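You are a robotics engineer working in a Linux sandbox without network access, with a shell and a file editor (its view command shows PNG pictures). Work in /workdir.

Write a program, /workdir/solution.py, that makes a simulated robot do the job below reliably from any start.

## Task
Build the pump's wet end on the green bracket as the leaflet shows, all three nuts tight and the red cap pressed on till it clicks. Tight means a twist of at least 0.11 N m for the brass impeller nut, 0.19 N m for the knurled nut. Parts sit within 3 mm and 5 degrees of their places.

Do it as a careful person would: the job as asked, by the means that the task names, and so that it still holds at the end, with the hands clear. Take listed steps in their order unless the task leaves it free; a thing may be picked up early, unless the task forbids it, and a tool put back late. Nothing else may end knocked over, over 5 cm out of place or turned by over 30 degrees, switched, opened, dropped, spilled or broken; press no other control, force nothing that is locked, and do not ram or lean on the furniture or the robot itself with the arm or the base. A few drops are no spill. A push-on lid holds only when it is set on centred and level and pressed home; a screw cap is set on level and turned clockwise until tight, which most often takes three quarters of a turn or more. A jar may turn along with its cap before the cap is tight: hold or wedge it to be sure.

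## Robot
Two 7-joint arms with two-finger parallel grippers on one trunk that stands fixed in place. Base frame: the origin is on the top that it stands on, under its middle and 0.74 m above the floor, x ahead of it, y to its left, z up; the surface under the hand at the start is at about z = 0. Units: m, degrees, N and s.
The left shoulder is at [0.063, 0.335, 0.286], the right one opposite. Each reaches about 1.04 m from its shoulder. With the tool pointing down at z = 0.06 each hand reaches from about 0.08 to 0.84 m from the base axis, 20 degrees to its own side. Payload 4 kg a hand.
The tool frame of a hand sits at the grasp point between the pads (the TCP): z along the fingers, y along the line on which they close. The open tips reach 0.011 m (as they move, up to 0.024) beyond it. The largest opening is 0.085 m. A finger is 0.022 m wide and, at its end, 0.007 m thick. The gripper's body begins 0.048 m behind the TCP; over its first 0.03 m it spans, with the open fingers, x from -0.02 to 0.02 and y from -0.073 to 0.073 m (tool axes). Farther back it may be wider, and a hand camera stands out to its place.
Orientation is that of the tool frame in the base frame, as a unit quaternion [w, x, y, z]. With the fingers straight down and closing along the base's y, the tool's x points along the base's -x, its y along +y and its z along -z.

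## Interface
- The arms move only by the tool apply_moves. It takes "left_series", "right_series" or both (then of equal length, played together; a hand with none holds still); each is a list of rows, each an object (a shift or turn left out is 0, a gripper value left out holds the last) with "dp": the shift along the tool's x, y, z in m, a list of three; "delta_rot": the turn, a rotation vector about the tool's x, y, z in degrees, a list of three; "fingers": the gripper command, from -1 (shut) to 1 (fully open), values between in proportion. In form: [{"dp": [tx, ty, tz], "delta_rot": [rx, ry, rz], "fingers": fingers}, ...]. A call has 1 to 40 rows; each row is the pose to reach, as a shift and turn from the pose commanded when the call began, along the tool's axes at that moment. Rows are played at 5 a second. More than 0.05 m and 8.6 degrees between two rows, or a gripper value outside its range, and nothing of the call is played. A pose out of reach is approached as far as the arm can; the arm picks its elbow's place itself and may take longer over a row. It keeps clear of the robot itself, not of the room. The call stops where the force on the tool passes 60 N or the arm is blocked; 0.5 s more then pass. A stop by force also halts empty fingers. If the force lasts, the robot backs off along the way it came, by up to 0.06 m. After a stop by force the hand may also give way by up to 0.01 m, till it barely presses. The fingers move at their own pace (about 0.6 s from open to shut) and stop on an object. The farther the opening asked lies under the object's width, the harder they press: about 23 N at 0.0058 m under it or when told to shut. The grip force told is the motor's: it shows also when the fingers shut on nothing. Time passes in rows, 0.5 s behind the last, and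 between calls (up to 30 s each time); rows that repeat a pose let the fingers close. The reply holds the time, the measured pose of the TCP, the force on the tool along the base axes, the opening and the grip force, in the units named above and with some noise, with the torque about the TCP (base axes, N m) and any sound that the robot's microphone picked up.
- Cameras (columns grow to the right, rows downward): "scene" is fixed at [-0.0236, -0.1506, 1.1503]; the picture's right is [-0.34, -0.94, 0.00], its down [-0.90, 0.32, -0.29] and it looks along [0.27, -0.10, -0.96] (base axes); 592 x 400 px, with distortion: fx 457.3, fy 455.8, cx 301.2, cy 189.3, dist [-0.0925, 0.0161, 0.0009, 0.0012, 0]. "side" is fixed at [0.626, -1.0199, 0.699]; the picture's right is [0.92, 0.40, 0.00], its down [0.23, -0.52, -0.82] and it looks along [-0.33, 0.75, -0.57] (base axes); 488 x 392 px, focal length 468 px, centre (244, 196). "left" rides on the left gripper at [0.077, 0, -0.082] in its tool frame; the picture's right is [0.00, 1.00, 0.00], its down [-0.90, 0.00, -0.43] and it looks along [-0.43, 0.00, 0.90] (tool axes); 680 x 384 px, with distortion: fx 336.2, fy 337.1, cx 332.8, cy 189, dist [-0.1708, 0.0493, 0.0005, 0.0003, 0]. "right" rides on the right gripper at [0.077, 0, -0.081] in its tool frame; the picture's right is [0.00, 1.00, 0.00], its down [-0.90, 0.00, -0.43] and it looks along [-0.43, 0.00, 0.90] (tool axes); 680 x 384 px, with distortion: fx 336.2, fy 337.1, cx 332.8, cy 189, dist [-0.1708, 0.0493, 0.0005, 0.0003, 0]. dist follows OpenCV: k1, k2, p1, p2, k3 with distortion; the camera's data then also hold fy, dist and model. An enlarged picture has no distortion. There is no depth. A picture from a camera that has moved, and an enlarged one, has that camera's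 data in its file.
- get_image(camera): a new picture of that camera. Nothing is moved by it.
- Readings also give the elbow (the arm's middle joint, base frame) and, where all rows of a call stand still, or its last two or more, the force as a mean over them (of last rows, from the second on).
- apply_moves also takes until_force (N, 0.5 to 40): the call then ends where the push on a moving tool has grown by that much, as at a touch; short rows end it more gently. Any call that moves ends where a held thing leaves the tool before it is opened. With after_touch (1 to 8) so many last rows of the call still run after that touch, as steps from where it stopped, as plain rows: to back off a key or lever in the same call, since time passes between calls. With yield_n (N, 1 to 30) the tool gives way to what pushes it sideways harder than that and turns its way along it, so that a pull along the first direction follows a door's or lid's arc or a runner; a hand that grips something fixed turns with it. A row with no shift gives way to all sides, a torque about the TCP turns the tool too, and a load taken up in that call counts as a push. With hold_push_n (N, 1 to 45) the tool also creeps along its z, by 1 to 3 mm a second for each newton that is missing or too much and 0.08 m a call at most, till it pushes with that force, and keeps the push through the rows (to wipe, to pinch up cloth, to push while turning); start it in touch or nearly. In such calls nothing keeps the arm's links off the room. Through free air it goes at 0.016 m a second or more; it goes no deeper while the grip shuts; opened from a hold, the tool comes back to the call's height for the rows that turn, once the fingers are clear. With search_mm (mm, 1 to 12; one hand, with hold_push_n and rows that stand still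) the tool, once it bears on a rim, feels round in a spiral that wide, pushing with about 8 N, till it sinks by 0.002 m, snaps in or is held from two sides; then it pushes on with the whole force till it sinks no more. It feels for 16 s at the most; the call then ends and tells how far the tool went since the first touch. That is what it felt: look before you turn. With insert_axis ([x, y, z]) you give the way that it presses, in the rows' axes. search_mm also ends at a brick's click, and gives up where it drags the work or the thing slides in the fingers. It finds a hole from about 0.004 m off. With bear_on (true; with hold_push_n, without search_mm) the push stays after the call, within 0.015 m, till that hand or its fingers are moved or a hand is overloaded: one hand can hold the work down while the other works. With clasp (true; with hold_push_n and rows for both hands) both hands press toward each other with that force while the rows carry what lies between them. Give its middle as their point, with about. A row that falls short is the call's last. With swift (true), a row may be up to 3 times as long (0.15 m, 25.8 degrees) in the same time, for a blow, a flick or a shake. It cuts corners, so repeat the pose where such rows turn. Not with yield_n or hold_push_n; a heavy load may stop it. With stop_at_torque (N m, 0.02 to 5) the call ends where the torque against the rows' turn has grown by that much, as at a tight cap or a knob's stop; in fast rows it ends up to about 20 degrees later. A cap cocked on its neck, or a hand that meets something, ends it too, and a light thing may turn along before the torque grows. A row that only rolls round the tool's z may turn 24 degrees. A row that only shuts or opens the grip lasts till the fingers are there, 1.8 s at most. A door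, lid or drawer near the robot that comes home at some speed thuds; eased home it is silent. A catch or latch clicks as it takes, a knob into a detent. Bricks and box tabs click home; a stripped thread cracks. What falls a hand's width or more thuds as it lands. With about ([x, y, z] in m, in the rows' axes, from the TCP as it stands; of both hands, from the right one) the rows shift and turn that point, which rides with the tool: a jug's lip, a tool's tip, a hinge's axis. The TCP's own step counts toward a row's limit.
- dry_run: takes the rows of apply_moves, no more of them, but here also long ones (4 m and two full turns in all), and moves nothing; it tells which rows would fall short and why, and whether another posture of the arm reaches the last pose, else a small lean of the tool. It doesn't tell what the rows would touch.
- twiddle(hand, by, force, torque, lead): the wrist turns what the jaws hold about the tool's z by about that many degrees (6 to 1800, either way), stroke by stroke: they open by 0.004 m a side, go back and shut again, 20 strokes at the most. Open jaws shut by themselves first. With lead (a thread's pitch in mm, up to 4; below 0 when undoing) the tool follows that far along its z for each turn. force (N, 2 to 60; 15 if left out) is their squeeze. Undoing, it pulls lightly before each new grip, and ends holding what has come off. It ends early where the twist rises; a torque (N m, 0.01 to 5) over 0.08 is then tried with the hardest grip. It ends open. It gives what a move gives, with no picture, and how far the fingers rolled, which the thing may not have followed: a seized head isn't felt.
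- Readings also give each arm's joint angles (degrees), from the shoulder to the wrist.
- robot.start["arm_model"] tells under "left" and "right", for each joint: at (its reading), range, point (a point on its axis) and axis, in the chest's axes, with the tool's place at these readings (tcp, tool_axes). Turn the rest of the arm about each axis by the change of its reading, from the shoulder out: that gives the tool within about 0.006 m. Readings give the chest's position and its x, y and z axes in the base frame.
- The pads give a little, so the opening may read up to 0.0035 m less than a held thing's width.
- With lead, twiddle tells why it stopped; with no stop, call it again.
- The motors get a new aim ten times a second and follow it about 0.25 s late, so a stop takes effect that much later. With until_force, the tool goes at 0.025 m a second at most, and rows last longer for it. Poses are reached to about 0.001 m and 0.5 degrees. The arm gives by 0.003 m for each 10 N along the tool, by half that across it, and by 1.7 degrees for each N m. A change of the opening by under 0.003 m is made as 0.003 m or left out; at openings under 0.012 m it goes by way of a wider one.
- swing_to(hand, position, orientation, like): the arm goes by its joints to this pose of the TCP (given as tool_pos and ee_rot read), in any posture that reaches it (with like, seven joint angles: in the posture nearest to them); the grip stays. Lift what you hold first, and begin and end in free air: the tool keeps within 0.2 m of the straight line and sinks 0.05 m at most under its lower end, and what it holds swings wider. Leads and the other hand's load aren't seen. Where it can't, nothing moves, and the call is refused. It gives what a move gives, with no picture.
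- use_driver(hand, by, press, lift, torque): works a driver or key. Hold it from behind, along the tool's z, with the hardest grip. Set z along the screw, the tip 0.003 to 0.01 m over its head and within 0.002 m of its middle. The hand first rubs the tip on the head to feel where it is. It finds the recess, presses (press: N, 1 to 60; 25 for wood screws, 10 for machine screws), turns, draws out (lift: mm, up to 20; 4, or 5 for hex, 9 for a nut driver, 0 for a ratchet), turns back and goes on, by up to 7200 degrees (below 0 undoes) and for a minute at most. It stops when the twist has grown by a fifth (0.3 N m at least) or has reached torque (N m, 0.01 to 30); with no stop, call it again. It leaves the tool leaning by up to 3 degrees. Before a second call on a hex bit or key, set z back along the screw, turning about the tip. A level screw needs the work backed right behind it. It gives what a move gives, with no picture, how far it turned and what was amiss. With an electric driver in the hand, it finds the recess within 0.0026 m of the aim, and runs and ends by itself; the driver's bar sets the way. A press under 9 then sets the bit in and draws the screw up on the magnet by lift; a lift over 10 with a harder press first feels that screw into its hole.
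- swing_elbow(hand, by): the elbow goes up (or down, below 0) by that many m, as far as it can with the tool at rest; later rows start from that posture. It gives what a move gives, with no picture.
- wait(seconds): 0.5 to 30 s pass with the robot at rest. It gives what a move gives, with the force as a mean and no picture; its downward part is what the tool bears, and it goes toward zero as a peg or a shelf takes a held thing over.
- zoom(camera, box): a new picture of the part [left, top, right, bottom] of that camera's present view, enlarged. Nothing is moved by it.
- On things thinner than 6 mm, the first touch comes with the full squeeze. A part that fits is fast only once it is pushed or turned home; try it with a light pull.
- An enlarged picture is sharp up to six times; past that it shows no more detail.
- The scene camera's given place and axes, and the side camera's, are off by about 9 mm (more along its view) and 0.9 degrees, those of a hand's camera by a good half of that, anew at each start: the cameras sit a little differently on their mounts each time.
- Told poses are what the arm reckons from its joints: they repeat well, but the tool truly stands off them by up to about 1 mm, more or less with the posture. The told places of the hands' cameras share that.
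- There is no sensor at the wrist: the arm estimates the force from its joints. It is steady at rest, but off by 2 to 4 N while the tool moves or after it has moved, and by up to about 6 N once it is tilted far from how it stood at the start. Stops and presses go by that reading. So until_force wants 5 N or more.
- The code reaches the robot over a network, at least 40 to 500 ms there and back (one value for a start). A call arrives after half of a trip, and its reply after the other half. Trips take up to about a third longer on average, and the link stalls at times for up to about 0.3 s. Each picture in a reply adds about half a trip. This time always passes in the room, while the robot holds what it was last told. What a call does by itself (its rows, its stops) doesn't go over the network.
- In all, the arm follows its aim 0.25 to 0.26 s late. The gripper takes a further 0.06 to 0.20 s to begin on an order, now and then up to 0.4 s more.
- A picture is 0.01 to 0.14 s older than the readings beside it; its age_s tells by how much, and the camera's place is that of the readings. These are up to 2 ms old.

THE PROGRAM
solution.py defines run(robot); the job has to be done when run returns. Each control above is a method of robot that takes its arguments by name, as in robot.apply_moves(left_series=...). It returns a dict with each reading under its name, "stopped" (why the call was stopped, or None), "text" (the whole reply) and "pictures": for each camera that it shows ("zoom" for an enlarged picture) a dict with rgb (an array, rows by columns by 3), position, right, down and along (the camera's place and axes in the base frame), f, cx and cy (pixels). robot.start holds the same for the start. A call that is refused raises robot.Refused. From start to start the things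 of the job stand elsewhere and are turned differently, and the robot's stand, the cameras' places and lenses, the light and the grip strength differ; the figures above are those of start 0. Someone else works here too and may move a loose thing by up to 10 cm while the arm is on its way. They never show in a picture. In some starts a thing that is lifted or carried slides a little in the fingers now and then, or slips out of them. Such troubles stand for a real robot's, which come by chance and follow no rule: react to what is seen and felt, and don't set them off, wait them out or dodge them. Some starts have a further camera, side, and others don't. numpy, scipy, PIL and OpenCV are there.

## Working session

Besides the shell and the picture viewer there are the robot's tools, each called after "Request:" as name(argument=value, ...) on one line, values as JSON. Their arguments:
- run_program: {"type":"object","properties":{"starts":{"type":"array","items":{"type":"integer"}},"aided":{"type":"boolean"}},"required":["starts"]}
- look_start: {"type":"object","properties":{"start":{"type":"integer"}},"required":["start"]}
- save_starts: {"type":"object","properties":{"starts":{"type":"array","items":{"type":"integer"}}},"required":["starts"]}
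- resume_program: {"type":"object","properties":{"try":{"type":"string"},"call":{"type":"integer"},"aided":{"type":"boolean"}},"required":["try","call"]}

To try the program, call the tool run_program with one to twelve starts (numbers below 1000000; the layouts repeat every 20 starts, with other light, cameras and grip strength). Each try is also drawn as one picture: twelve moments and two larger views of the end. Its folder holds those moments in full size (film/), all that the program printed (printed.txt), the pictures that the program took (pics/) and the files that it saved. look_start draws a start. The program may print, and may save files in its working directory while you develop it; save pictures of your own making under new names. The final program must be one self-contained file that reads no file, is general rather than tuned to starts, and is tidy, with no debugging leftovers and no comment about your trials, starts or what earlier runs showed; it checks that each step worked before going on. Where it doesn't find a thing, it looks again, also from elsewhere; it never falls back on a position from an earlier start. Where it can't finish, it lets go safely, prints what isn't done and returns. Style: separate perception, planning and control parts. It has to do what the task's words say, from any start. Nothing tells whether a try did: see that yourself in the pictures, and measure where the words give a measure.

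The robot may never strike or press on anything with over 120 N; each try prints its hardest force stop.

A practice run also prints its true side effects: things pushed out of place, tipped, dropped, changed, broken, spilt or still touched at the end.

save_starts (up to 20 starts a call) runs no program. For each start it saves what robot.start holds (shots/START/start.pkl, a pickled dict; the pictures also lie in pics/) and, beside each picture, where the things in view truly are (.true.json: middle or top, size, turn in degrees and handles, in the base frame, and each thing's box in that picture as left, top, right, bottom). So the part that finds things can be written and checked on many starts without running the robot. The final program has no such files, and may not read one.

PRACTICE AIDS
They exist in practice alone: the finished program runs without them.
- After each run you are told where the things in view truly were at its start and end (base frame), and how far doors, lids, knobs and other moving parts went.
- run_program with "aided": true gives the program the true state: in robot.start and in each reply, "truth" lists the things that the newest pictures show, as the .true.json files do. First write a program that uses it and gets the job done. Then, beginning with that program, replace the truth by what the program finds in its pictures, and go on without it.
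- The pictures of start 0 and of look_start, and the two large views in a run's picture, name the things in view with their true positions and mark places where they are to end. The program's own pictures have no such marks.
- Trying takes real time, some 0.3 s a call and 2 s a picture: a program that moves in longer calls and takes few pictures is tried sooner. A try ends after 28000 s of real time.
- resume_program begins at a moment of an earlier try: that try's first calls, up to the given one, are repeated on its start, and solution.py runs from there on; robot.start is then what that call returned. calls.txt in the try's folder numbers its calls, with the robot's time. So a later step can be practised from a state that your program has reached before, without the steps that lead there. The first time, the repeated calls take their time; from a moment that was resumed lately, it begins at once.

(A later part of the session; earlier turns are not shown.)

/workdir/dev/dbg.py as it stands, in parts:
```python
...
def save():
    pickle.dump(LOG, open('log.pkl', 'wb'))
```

```bash
cd /workdir && python - <<'P'
from PIL import Image
ims=[Image.open(f'runs/066_start400/pics/{n}_zoom.png').convert('RGB') for n in (395,411,419,429,431,438)]
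W=Image.new('RGB',(1350,700))
for i,im in enumerate(ims):
    im.thumbnail((450,350)); W.paste(im,((i%3)*450,(i//3)*350))
W.save('tmp/m400.png')
P
sed -n 376,400p runs/066_start400/calls.txt | tr '\n' ';'
```

```text
376 707.4 s apply_moves;377 708.8 s apply_moves;378 710.6 s apply_moves;379 712.9 s apply_moves;380 713.1 s zoom;381 714.8 s apply_moves;382 715.1 s zoom;383 716.9 s apply_moves;384 719.2 s apply_moves;385 720.6 s apply_moves;386 782.0 s twiddle;387 783.4 s apply_moves;388 783.7 s zoom;389 785.3 s apply_moves;390 787.0 s apply_moves;391 792.5 s apply_moves;392 794.1 s apply_moves;393 820.1 s twiddle;394 824.7 s apply_moves;395 836.5 s twiddle;396 838.3 s apply_moves;397 838.6 s zoom;398 842.6 s apply_moves;399 845.1 s swing_to;400 851.5 s swing_to;
```

View /workdir/tmp/m400.png

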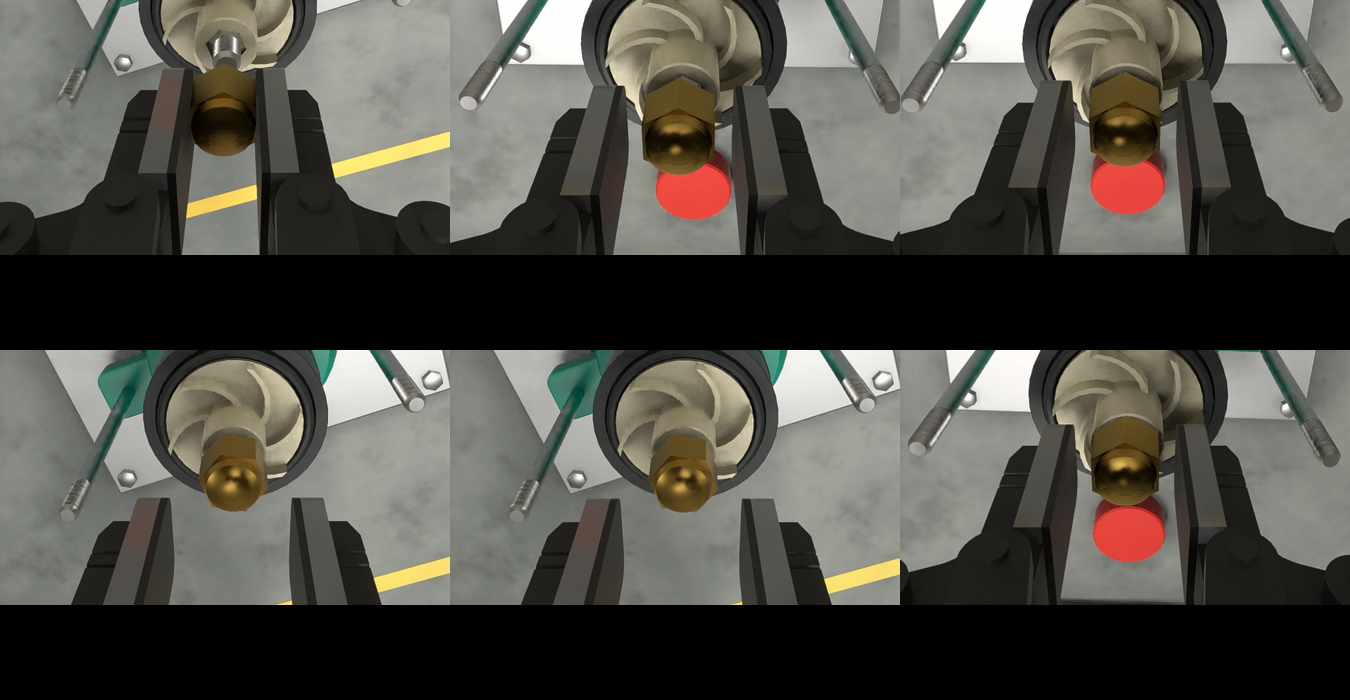

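Request:
run_program(starts=[410,411,412,413,414,415,416,417,418,419])

```text
start 410: the program ran to its end; ended at 1537 s after 593 calls; force stops 0; side effects: none; picture: runs/067_start410/film.png
truly, at the start (base frame, m): ceramic seal ring middle [0.415, 0.143, 0.005], turned 41.0 degrees; spring seal middle [0.06, 0.07, 0.008], turned -20.0 degrees; steel seal chamber middle [0.404, -0.166, 0.014], turned 40.0 degrees; impeller middle [0.301, 0.112, 0.011], turned -37.0 degrees; impeller middle [0.169, 0.008, 0.011], turned -166.0 degrees; impeller middle [0.259, -0.096, 0.011], turned 19.0 degrees; diffuser ring middle [0.444, -0.075, 0.013], turned -88.0 degrees; diffuser ring middle [0.673, -0.025, 0.013], turned -78.0 degrees; inlet cover middle [0.768, 0.114, 0.027], turned -39.0 degrees; brass impeller nut middle [0.741, -0.079, 0.008], turned 153.0 degrees; knurled nut middle [0.522, 0.154, 0.009], turned -173.0 degrees; knurled nut middle [0.603, -0.031, 0.009], turned -100.0 degrees; red dust cap middle [0.622, -0.168, 0.008], turned -14.0 degrees; leaflet middle [0.431, 0.307, 0.133], turned -4.0 degrees
truly, at the end (base frame, m): ceramic seal ring middle [0.4, 0.02, 0.038], turned 61.0 degrees; spring seal middle [0.4, 0.02, 0.051], turned -93.0 degrees; steel seal chamber middle [0.4, 0.02, 0.048], turned 54.0 degrees; impeller middle [0.4, 0.02, 0.114], turned 179.0 degrees; impeller middle [0.4, 0.02, 0.07], turned 178.0 degrees; impeller middle [0.4, 0.02, 0.092], turned -121.0 degrees; diffuser ring middle [0.401, 0.02, 0.092], turned 2.0 degrees; diffuser ring middle [0.4, 0.02, 0.07], turned -78.0 degrees; inlet cover middle [0.4, 0.02, 0.129], turned -180.0 degrees; brass impeller nut middle [0.4, 0.02, 0.134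], turned -1.0 degrees; knurled nut middle [0.348, 0.02, 0.126], turned -149.0 degrees; knurled nut middle [0.452, 0.02, 0.127], turned 35.0 degrees; red dust cap middle [0.4, 0.02, 0.152], turned -19.0 degrees; leaflet middle [0.431, 0.307, 0.133], turned -4.0 degrees
The wet end is built.

start 411: the program ran to its end; ended at 1740 s after 931 calls; force stops 0; side effects: none; picture: runs/067_start411/film.png
truly, at the start (base frame, m): ceramic seal ring middle [0.077, 0.157, 0.005], turned 49.0 degrees; spring seal middle [0.172, 0.232, 0.008], turned 122.0 degrees; steel seal chamber middle [-0.065, 0.231, 0.014], turned 109.0 degrees; impeller middle [0.341, 0.022, 0.011], turned 159.0 degrees; impeller middle [0.315, 0.108, 0.011], turned -57.0 degrees; impeller middle [0.033, -0.107, 0.011], turned -72.0 degrees; diffuser ring middle [0.176, -0.09, 0.013], turned -151.0 degrees; diffuser ring middle [0.372, -0.386, 0.013], turned -152.0 degrees; inlet cover middle [0.414, -0.144, 0.027], turned -66.0 degrees; brass impeller nut middle [0.085, 0.107, 0.008], turned 101.0 degrees; knurled nut middle [0.287, -0.252, 0.009], turned -106.0 degrees; knurled nut middle [0.574, -0.069, 0.009], turned 130.0 degrees; red dust cap middle [0.57, -0.318, 0.008], turned 59.0 degrees; leaflet middle [0.462, 0.216, 0.133], turned -47.0 degrees
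truly, at the end (base frame, m): ceramic seal ring middle [0.227, 0.015, 0.038], turned -134.0 degrees; spring seal middle [0.226, 0.014, 0.051], turned 117.0 degrees; steel seal chamber middle [0.226, 0.014, 0.048], turned 139.0 degrees; impeller middle [0.226, 0.014, 0.092], turned -168.0 degrees; impeller middle [0.226, 0.014, 0.07], turned -107.0 degrees; impeller middle [0.226, 0.014, 0.114], turned -108.0 degrees; diffuser ring middle [0.226, 0.014, 0.071], turned -56.0 degrees; diffuser ring middle [0.226, 0.014, 0.093], turned -12.0 degrees; inlet cover middle [0.225, 0.014, 0.129], turned -45.0 degrees; brass impeller nut middle [0.226, 0.014, 0.133], turned -152.0 degrees; knurled nut middle [0.189, 0.051, 0.126], turned 121.0 degrees; knurled nut middle [0.263, -0.023, 0.127], turned 64.0 degrees; red dust cap middle [0.225, 0.014, 0.152], turned 124.0 degrees; leaflet middle [0.463, 0.217, 0.133], turned -48.0 degrees
Trouble with the spring seal: it is no longer as it was.
Trouble with the diffuser ring: it is no longer as it was.
Trouble with the diffuser ring: it is no longer as it was.
Trouble with the knurled nut: the knurled nut left the fingers.
Trouble with the knurled nut: the knurled nut left the fingers.
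Trouble with the knurled nut: it is no longer as it was.
The wet end is built.

start 412: the program ran to its end; ended at 1442 s after 538 calls; force stops 0; side effects: none; picture: runs/067_start412/film.png
truly, at the start (base frame, m): ceramic seal ring middle [0.274, 0.298, 0.005], turned 20.0 degrees; spring seal middle [0.27, -0.077, 0.008], turned -90.0 degrees; steel seal chamber middle [0.427, 0.197, 0.014], turned 118.0 degrees; impeller middle [0.19, 0.36, 0.011], turned 104.0 degrees; impeller middle [0.202, 0.223, 0.011], turned 12.0 degrees; impeller middle [0.101, 0.151, 0.011], turned 59.0 degrees; diffuser ring middle [0.202, -0.26, 0.013], turned -174.0 degrees; diffuser ring middle [0.141, -0.136, 0.013], turned -90.0 degrees; inlet cover middle [0.393, -0.189, 0.027], turned -87.0 degrees; brass impeller nut middle [0.319, -0.154, 0.008], turned 7.0 degrees; knurled nut middle [0.297, -0.306, 0.009], turned 18.0 degrees; knurled nut middle [0.229, -0.184, 0.009], turned 93.0 degrees; red dust cap middle [0.122, 0.059, 0.008], turned -152.0 degrees; leaflet middle [0.588, 0.031, 0.133], turned -90.0 degrees
truly, at the end (base frame, m): ceramic seal ring middle [0.27, 0.051, 0.038], turned -10.0 degrees; spring seal middle [0.27, 0.05, 0.051], turned 73.0 degrees; steel seal chamber middle [0.27, 0.05, 0.048], turned 103.0 degrees; impeller middle [0.27, 0.05, 0.114], turned 22.0 degrees; impeller middle [0.27, 0.05, 0.092], turned 24.0 degrees; impeller middle [0.27, 0.05, 0.07], turned 84.0 degrees; diffuser ring middle [0.269, 0.049, 0.093], turned 175.0 degrees; diffuser ring middle [0.27, 0.049, 0.071], turned -140.0 degrees; inlet cover middle [0.27, 0.05, 0.129], turned -91.0 degrees; brass impeller nut middle [0.27, 0.05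, 0.134], turned 25.0 degrees; knurled nut middle [0.27, -0.002, 0.127], turned -19.0 degrees; knurled nut middle [0.27, 0.102, 0.126], turned 10.0 degrees; red dust cap middle [0.27, 0.05, 0.152], turned -136.0 degrees
The wet end is built.

start 413: the program ran to its end; ended at 1346 s after 560 calls; force stops 0; side effects: none; picture: runs/067_start413/film.png
truly, at the start (base frame, m): ceramic seal ring middle [0.473, -0.084, 0.005], turned 74.0 degrees; spring seal middle [0.403, 0.152, 0.008], turned 164.0 degrees; steel seal chamber middle [0.124, -0.117, 0.014], turned 4.0 degrees; impeller middle [0.171, 0.21, 0.011], turned 12.0 degrees; impeller middle [0.414, -0.017, 0.011], turned 100.0 degrees; impeller middle [0.239, -0.031, 0.011], turned 143.0 degrees; diffuser ring middle [0.417, -0.2, 0.013], turned -76.0 degrees; diffuser ring middle [0.119, -0.565, 0.013], turned -113.0 degrees; inlet cover middle [0.167, -0.392, 0.027], turned -72.0 degrees; brass impeller nut middle [0.42, -0.36, 0.008], turned 39.0 degrees; knurled nut middle [0.222, -0.237, 0.009], turned -12.0 degrees; knurled nut middle [0.132, -0.218, 0.009], turned -89.0 degrees; red dust cap middle [0.443, -0.286, 0.008], turned 155.0 degrees; leaflet middle [0.633, -0.143, 0.133], turned -90.0 degrees; shaft seal carton middle [0.64, -0.72, 0.045], turned -97.0 degrees; diffuser carton middle [0.64, 0.33, 0.06], turned -86.0 degrees
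truly, at the end (base frame, m): ceramic seal ring middle [0.32, -0.2, 0.038], turned 177.0 degrees; spring seal middle [0.32, -0.2, 0.051], turned 114.0 degrees; steel seal chamber middle [0.32, -0.2, 0.048], turned -11.0 degrees; impeller middle [0.32, -0.2, 0.114], turned 87.0 degrees; impeller middle [0.32, -0.2, 0.07], turned 88.0 degrees; impeller middle [0.32, -0.2, 0.092], turned -152.0 degrees; diffuser ring middle [0.319, -0.2, 0.07], turned -157.0 degrees; diffuser ring middle [0.32, -0.201, 0.092], turned 57.0 degrees; inlet cover middle [0.32, -0.2, 0.129], turned -90.0 degrees; knurled nut middle [0.32, -0.148, 0.126], turned -173.0 degrees; knurled nut middle [0.32, -0.252, 0.127], turned -24.0 degrees; red dust cap middle [0.32, -0.2, 0.152], turned 140.0 degrees; leaflet middle [0.633, -0.143, 0.133], turned -90.0 degrees
The wet end is built.

start 414: the program ran to its end; ended at 1327 s after 550 calls; force stops 0; side effects: none; picture: runs/067_start414/film.png
truly, at the start (base frame, m): ceramic seal ring middle [0.281, 0.182, 0.005], turned -96.0 degrees; spring seal middle [0.079, 0.031, 0.008], turned 43.0 degrees; steel seal chamber middle [0.022, 0.179, 0.014], turned 23.0 degrees; impeller middle [0.225, 0.403, 0.011], turned -152.0 degrees; impeller middle [0.198, 0.231, 0.011], turned -27.0 degrees; impeller middle [0.401, 0.173, 0.011], turned -70.0 degrees; diffuser ring middle [0.131, -0.069, 0.013], turned -117.0 degrees; diffuser ring middle [0.17, 0.039, 0.013], turned -97.0 degrees; inlet cover middle [0.353, -0.342, 0.027], turned 105.0 degrees; brass impeller nut middle [0.383, 0.092, 0.008], turned -8.0 degrees; knurled nut middle [0.275, -0.342, 0.009], turned 159.0 degrees; knurled nut middle [0.324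, -0.098, 0.009], turned 112.0 degrees; red dust cap middle [0.272, -0.207, 0.008], turned -152.0 degrees; leaflet middle [0.572, 0.058, 0.133], turned -89.0 degrees; diffuser carton middle [0.59, 0.58, 0.06], turned -86.0 degrees
truly, at the end (base frame, m): ceramic seal ring middle [0.27, 0.049, 0.038], turned -86.0 degrees; spring seal middle [0.27, 0.05, 0.051], turned -11.0 degrees; steel seal chamber middle [0.271, 0.05, 0.048], turned -172.0 degrees; impeller middle [0.27, 0.05, 0.092], turned 90.0 degrees; impeller middle [0.27, 0.05, 0.114], turned -90.0 degrees; impeller middle [0.27, 0.05, 0.07], turned -90.0 degrees; diffuser ring middle [0.27, 0.049, 0.071], turned -167.0 degrees; diffuser ring middle [0.27, 0.05, 0.093], turned -58.0 degrees; inlet cover middle [0.27, 0.051, 0.129], turned -90.0 degrees; brass impeller nut middle [0.27, 0.05, 0.134], turned 75.0 degrees; knurled nut middle [0.27, 0.102, 0.126], turned 173.0 degrees; knurled nut middle [0.27, -0.002, 0.127], turned 10.0 degrees; red dust cap middle [0.27, 0.051, 0.152], turned -144.0 degrees; leaflet middle [0.572, 0.058, 0.133], turned -89.0 degrees
The wet end is built.

start 415: the program ran to its end; ended at 1213 s after 493 calls; force stops 0; side effects: none; picture: runs/067_start415/film.png
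truly, at the start (base frame, m): ceramic seal ring middle [0.16, 0.061, 0.005], turned 127.0 degrees; spring seal middle [0.107, -0.123, 0.008], turned 54.0 degrees; steel seal chamber middle [0.235, -0.049, 0.014], turned 60.0 degrees; impeller middle [0.636, -0.179, 0.011], turned -142.0 degrees; impeller middle [0.443, 0.029, 0.011], turned 45.0 degrees; impeller middle [0.315, -0.098, 0.011], turned -155.0 degrees; diffuser ring middle [0.351, -0.351, 0.013], turned -51.0 degrees; diffuser ring middle [0.612, -0.282, 0.013], turned -139.0 degrees; inlet cover middle [0.748, -0.423, 0.027], turned -145.0 degrees; brass impeller nut middle [0.365, -0.032, 0.008], turned 86.0 degrees; knurled nut middle [0.632, -0.361, 0.009], turned -33.0 degrees; knurled nut middle [0.526, -0.457, 0.009], turned 45.0 degrees; red dust cap middle [0.557, -0.095, 0.008], turned 24.0 degrees; leaflet middle [0.672, 0.006, 0.133], turned -46.0 degrees
truly, at the end (base frame, m): ceramic seal ring middle [0.439, -0.198, 0.038], turned 79.0 degrees; spring seal middle [0.439, -0.198, 0.051], turned 13.0 degrees; steel seal chamber middle [0.439, -0.198, 0.048], turned -75.0 degrees; impeller middle [0.438, -0.198, 0.114], turned -47.0 degrees; impeller middle [0.438, -0.198, 0.07], turned 70.0 degrees; impeller middle [0.439, -0.198, 0.092], turned 73.0 degrees; diffuser ring middle [0.438, -0.198, 0.092], turned -87.0 degrees; diffuser ring middle [0.438, -0.198, 0.07], turned -115.0 degrees; inlet cover middle [0.439, -0.198, 0.129], turned -46.0 degrees; brass impeller nut middle [0.438, -0.198, 0.133], turned 83.0 degrees; knurled nut middle [0.475, -0.235, 0.127], turned 123.0 degrees; knurled nut middle [0.402, -0.161, 0.126], turned 58.0 degrees; red dust cap middle [0.438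, -0.197, 0.152], turned 144.0 degrees
The wet end is built.

start 416: the program ran to its end; ended at 1629 s after 730 calls; force stops 0; side effects: none; picture: runs/067_start416/film.png
truly, at the start (base frame, m): ceramic seal ring middle [0.329, 0.395, 0.005], turned -162.0 degrees; spring seal middle [0.194, 0.347, 0.008], turned 66.0 degrees; steel seal chamber middle [0.164, 0.417, 0.014], turned -71.0 degrees; impeller middle [0.451, 0.15, 0.011], turned 0.0 degrees; impeller middle [0.452, 0.3, 0.011], turned 114.0 degrees; impeller middle [0.252, 0.256, 0.011], turned -71.0 degrees; diffuser ring middle [0.189, -0.262, 0.013], turned 65.0 degrees; diffuser ring middle [0.378, -0.228, 0.013], turned 118.0 degrees; inlet cover middle [0.182, 0.068, 0.027], turned -27.0 degrees; brass impeller nut middle [0.431, 0.22, 0.008], turned 57.0 degrees; knurled nut middle [0.442, 0.037, 0.009], turned -34.0 degrees; knurled nut middle [0.289, -0.141, 0.009], turned -138.0 degrees; red dust cap middle [0.476, -0.129, 0.008], turned -169.0 degrees; leaflet middle [0.629, 0.135, 0.133], turned -91.0 degrees
truly, at the end (base frame, m): ceramic seal ring middle [0.32, 0.101, 0.038], turned 106.0 degrees; spring seal middle [0.32, 0.1, 0.051], turned 54.0 degrees; steel seal chamber middle [0.32, 0.099, 0.048], turned -115.0 degrees; impeller middle [0.32, 0.1, 0.07], turned 27.0 degrees; impeller middle [0.32, 0.1, 0.092], turned -30.0 degrees; impeller middle [0.32, 0.1, 0.114], turned -91.0 degrees; diffuser ring middle [0.32, 0.1, 0.092], turned -15.0 degrees; diffuser ring middle [0.32, 0.099, 0.071], turned 98.0 degrees; inlet cover middle [0.321, 0.101, 0.129], turned -90.0 degrees; brass impeller nut middle [0.32, 0.1, 0.134], turned -175.0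 degrees; knurled nut middle [0.32, 0.048, 0.128], turned -130.0 degrees; knurled nut middle [0.345, 0.185, 0.019], turned 79.0 degrees; red dust cap middle [0.476, -0.129, 0.008], turned -169.0 degrees
Trouble with the knurled nut: the knurled nut left the fingers.
Trouble with the knurled nuts: the jaws are shut, and hold nothing.
Trouble with the knurled nuts: it is not on its thread.
Trouble with the knurled nuts: it is not on its thread.
Trouble with the knurled nuts: it is not on its thread.
Trouble with the knurled nuts: it is not on its thread.
Trouble with the knurled nuts: it is not on its thread.
Trouble with the knurled nuts: it is not on its thread.
Trouble with the knurled nuts: it is not on its thread.
Stopping: the knurled nuts could not be managed.
Not done: knurled nut, red cap.

start 417: the program ran to its end; ended at 1284 s after 562 calls; force stops 0; side effects: none; picture: runs/067_start417/film.png
truly, at the start (base frame, m): ceramic seal ring middle [0.668, 0.202, 0.005], turned -155.0 degrees; spring seal middle [0.371, 0.251, 0.008], turned 116.0 degrees; steel seal chamber middle [0.486, 0.406, 0.014], turned 50.0 degrees; impeller middle [0.544, 0.13, 0.011], turned 136.0 degrees; impeller middle [0.169, 0.138, 0.011], turned -120.0 degrees; impeller middle [0.436, 0.169, 0.011], turned 132.0 degrees; diffuser ring middle [0.124, -0.063, 0.013], turned -139.0 degrees; diffuser ring middle [0.42, -0.008, 0.013], turned -84.0 degrees; inlet cover middle [-0.072, -0.15, 0.027], turned -45.0 degrees; brass impeller nut middle [0.323, 0.172, 0.008], turned -68.0 degrees; knurled nut middle [0.155, -0.27, 0.009], turned -162.0 degrees; knurled nut middle [0.161, -0.133, 0.009], turned 154.0 degrees; red dust cap middle [0.262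, 0.276, 0.008], turned 160.0 degrees; leaflet middle [0.564, -0.109, 0.133], turned -135.0 degrees
truly, at the end (base frame, m): ceramic seal ring middle [0.296, 0.057, 0.038], turned 135.0 degrees; spring seal middle [0.297, 0.056, 0.051], turned 11.0 degrees; steel seal chamber middle [0.297, 0.057, 0.048], turned 80.0 degrees; impeller middle [0.297, 0.057, 0.07], turned 163.0 degrees; impeller middle [0.297, 0.057, 0.114], turned -76.0 degrees; impeller middle [0.297, 0.057, 0.092], turned 163.0 degrees; diffuser ring middle [0.297, 0.056, 0.092], turned 127.0 degrees; diffuser ring middle [0.297, 0.057, 0.071], turned -119.0 degrees; inlet cover middle [0.297, 0.056, 0.129], turned 45.0 degrees; brass impeller nut middle [0.297, 0.057, 0.134], turned 3.0 degrees; knurled nut middle [0.334, 0.093, 0.126], turned 124.0 degrees; knurled nut middle [0.26, 0.02, 0.127], turned -52.0 degrees; red dust cap middle [0.297, 0.056, 0.152], turned 126.0 degrees
Trouble with the impeller: it is no longer as it was.
The wet end is built.

start 418: the program ran to its end; ended at 1270 s after 553 calls; force stops 0; side effects: none; picture: runs/067_start418/film.png
truly, at the start (base frame, m): ceramic seal ring middle [0.379, -0.395, 0.005], turned -150.0 degrees; spring seal middle [0.316, 0.031, 0.008], turned 40.0 degrees; steel seal chamber middle [0.27, -0.024, 0.014], turned -130.0 degrees; impeller middle [0.302, 0.111, 0.011], turned 2.0 degrees; impeller middle [0.193, -0.232, 0.011], turned 109.0 degrees; impeller middle [0.364, -0.068, 0.011], turned -103.0 degrees; diffuser ring middle [0.356, -0.304, 0.013], turned -52.0 degrees; diffuser ring middle [0.514, -0.338, 0.013], turned -145.0 degrees; inlet cover middle [0.514, -0.128, 0.027],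 turned 169.0 degrees; brass impeller nut middle [0.425, 0.046, 0.008], turned -154.0 degrees; knurled nut middle [0.541, -0.58, 0.009], turned 123.0 degrees; knurled nut middle [0.588, -0.241, 0.009], turned -62.0 degrees; red dust cap middle [0.536, -0.503, 0.008], turned 38.0 degrees; leaflet middle [0.658, 0.01, 0.133], turned -46.0 degrees
truly, at the end (base frame, m): ceramic seal ring middle [0.439, -0.197, 0.038], turned -108.0 degrees; spring seal middle [0.438, -0.198, 0.051], turned -48.0 degrees; steel seal chamber middle [0.439, -0.198, 0.048], turned 143.0 degrees; impeller middle [0.439, -0.198, 0.092], turned 14.0 degrees; impeller middle [0.438, -0.198, 0.114], turned 13.0 degrees; impeller middle [0.438, -0.198, 0.07], turned 134.0 degrees; diffuser ring middle [0.438, -0.198, 0.093], turned 27.0 degrees; diffuser ring middle [0.438, -0.198, 0.071], turned -135.0 degrees; inlet cover middle [0.438, -0.198, 0.129], turned 135.0 degrees; brass impeller nut middle [0.438, -0.198, 0.133], turned 173.0 degrees; knurled nut middle [0.475, -0.235, 0.127], turned 50.0 degrees; knurled nut middle [0.402, -0.161, 0.126], turned -35.0 degrees; red dust cap middle [0.438, -0.198, 0.152], turned 67.0 degrees
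Trouble with the brass nut: it lies askew in the fingers.
The wet end is built.

start 419: the program ran to its end; ended at 1347 s after 522 calls; force stops 0; side effects: none; picture: runs/067_start419/film.png
truly, at the start (base frame, m): ceramic seal ring middle [0.241, -0.131, 0.005], turned -28.0 degrees; spring seal middle [0.395, 0.131, 0.008], turned 128.0 degrees; steel seal chamber middle [0.346, -0.109, 0.014], turned -107.0 degrees; impeller middle [0.247, -0.039, 0.011], turned 103.0 degrees; impeller middle [0.224, 0.038, 0.011], turned 143.0 degrees; impeller middle [0.086, 0.09, 0.011], turned 82.0 degrees; diffuser ring middle [0.558, -0.099, 0.013], turned 13.0 degrees; diffuser ring middle [0.79, 0.078, 0.013], turned 104.0 degrees; inlet cover middle [0.575, 0.08, 0.027], turned -31.0 degrees; brass impeller nut middle [0.692, -0.236, 0.008], turned 175.0 degrees; knurled nut middle [0.439, -0.144, 0.009], turned 157.0 degrees; knurled nut middle [0.627, -0.114, 0.009], turned -128.0 degrees; red dust cap middle [0.48, 0.184, 0.008], turned 90.0 degrees; leaflet middle [0.444, 0.327, 0.133], turned 1.0 degrees
truly, at the end (base frame, m): ceramic seal ring middle [0.4, 0.02, 0.038], turned -95.0 degrees; spring seal middle [0.4, 0.02, 0.051], turned 62.0 degrees; steel seal chamber middle [0.4, 0.02, 0.048], turned -137.0 degrees; impeller middle [0.4, 0.02, 0.092], turned 119.0 degrees; impeller middle [0.4, 0.02, 0.07], turned 179.0 degrees; impeller middle [0.4, 0.02, 0.114], turned -120.0 degrees; diffuser ring middle [0.4, 0.021, 0.07], turned 18.0 degrees; diffuser ring middle [0.399, 0.02, 0.092], turned 79.0 degrees; inlet cover middle [0.399, 0.02, 0.129], turned -1.0 degrees; brass impeller nut middle [0.4, 0.02, 0.134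], turned -4.0 degrees; knurled nut middle [0.452, 0.02, 0.127], turned -15.0 degrees; knurled nut middle [0.348, 0.02, 0.126], turned -141.0 degrees; red dust cap middle [0.399, 0.02, 0.152], turned 140.0 degrees; leaflet middle [0.444, 0.327, 0.133], turned 1.0 degrees
Trouble with the impeller: it is no longer as it was.
The wet end is built.
```

```bash
cd /workdir; grep -n "twiddle" runs/067_start416/calls.txt | tr '\n' ';'; echo; ls runs/067_start416/pics/*.png | sed 's/.*\///' | tr '\n' ' ' | sed 's/_zoom.png//g' | cut -c900-; echo; awk '$1>=470 && $1<=660' runs/067_start416/calls.txt | awk '{printf "%s:%s:%s ", $1, $2, substr($4,1,3)}'
```

```text
343:343 697.8 s twiddle;349:349 770.4 s twiddle;356:356 800.5 s twiddle;358:358 815.1 s twiddle;485:485 1086.2 s twiddle;491:491 1134.3 s twiddle;628:628 1428.5 s twiddle;635:635 1443.9 s twiddle;
 551 552 553 555 556 557 560 561 562 563 564 565 566 569 570 571 572 573 574 575 576 579 580 581 584 585 586 589 590 591 594 595 596 597 601 602_right.png 603 624 625_right.png 626 627 628 631 634 639 640 653 656 658 660 665 672 675 677 679 681 689 699 702 704 706 708 712 715 717 719 721 725 729 731 733 735 739 742 744 746 748 752 755 757 759 761 765 768 771 773 775 779 782 784 786 788 

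470:992.8:app 471:994.5:app 472:996.2:app 473:997.9:app 474:1000.0:app 475:1001.1:app 476:1006.2:app 477:1008.2:app 478:1009.7:app 479:1010.1:zoo 480:1011.9:app 481:1013.6:app 482:1015.3:app 483:1021.0:app 484:1022.7:app 485:1086.2:twi 486:1087.8:app 487:1088.2:zoo 488:1090.0:app 489:1095.5:app 490:1097.3:app 491:1134.3:twi 492:1136.2:app 493:1136.8:dry 494:1140.5:app 495:1140.9:zoo 496:1141.5:zoo 497:1142.2:zoo 498:1142.8:zoo 499:1144.5:zoo 500:1145.6:zoo 501:1146.9:zoo 502:1148.1:zoo 503:1149.4:dry 504:1152.7:app 505:1153.1:zoo 506:1153.8:zoo 507:1154.4:zoo 508:1155.0:zoo 509:1156.6:zoo 510:1157.8:zoo 511:1159.1:zoo 512:1160.5:dry 513:1164.2:app 514:1164.6:zoo 515:1165.2:zoo 516:1165.8:zoo 517:1166.4:zoo 518:1167.9:zoo 519:1169.2:zoo 520:1170.4:zoo 521:1171.5:zoo 522:1172.7:dry 523:1175.8:app 524:1176.2:zoo 525:1177.2:zoo 526:1178.4:zoo 527:1179.6:dry 528:1183.3:app 529:1183.8:zoo 530:1184.5:zoo 531:1185.7:zoo 532:1186.9:dry 533:1192.5:app 534:1192.9:zoo 535:1193.8:zoo 536:1195.1:zoo 537:1196.3:dry 538:1200.0:app 539:1200.4:zoo 540:1201.3:zoo 541:1202.6:zoo 542:1203.7:zoo 543:1206.3:dry 544:1210.0:app 545:1210.5:zoo 546:1212.0:get 547:1212.7:zoo 548:1215.8:app 549:1217.4:app 550:1219.1:app 551:1220.8:app 552:1223.0:app 553:1224.4:app 554:1225.9:app 555:1227.2:app 556:1230.4:app 557:1231.2:dry 558:1237.6:app 559:1239.4:app 560:1240.5:app 561:1241.9:app 562:1243.3:app 563:1244.4:app 564:1246.1:app 565:1247.5:app 566:1249.2:dry 567:1255.5:app 568:1255.9:zoo 569:1257.4:get 570:1258.1:zoo 571:1259.5:zoo 572:1260.3:zoo 573:1263.2:app 574:1264.7:app 575:1265.1:zoo 576:1267.3:app 577:1268.7:app 578:1269.1:zoo 579:1271.0:app 580:1272.4:app 581:1277.7:app 582:1278.1:zoo 583:1278.8:zoo 584:1280.5:app 585:1282.3:app 586:1284.0:app 587:1286.0:app 588:1287.1:app 589:1288.4:app 590:1290.0:app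 591:1291.2:app 592:1308.7:app 593:1313.8:app 594:1315.8:app 595:1317.3:app 596:1317.7:zoo 597:1319.9:app 598:1326.3:app 599:1326.7:zoo 600:1329.9:app 601:1330.3:zoo 602:1334.6:app 603:1335.0:zoo 604:1338.0:app 605:1342.2:swi 606:1346.9:app 607:1347.3:zoo 608:1348.7:app 609:1351.0:app 610:1352.5:app 611:1354.4:app 612:1358.2:app 613:1359.7:app 614:1360.1:zoo 615:1362.3:app 616:1364.3:app 617:1364.7:zoo 618:1367.9:app 619:1368.3:zoo 620:1372.5:app 621:1372.9:zoo 622:1377.9:app 623:1378.3:zoo 624:1379.7:app 625:1382.0:app 626:1383.5:app 627:1388.2:app 628:1428.5:twi 629:1430.0:app 630:1430.4:zoo 631:1432.2:app 632:1434.0:app 633:1439.5:app 634:1441.2:app 635:1443.9:twi 636:1445.7:app 637:1447.2:app 638:1450.5:app 639:1452.0:app 640:1452.5:zoo 641:1454.7:app 642:1456.6:app 643:1457.0:zoo 644:1460.2:app 645:1460.7:zoo 646:1464.9:app 647:1465.3:zoo 648:1470.3:app 649:1470.8:zoo 650:1472.3:app 651:1476.1:app 652:1477.6:app 653:1478.0:zoo 654:1480.2:app 655:1482.2:app 656:1482.6:zoo 657:1485.8:app 658:1486.2:zoo 659:1490.5:app 660:1490.8:zoo 
```

```bash
cd /workdir && python - <<'P'
from PIL import Image, ImageDraw
ns=(634,639,640,653,656,658,660,665,672,675,677,679,681,689,699,702)
W=Image.new('RGB',(1600,920))
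for i,n in enumerate(ns):
    im=Image.open(f'runs/067_start416/pics/{n}_zoom.png').convert('RGB'); im.thumbnail((400,230)); ImageDraw.Draw(im).text((3,3),str(n),fill='yellow'); W.paste(im,((i%4)*400,(i//4)*230))
W.save('tmp/m416.png')
P
```

```text
(no output)
```

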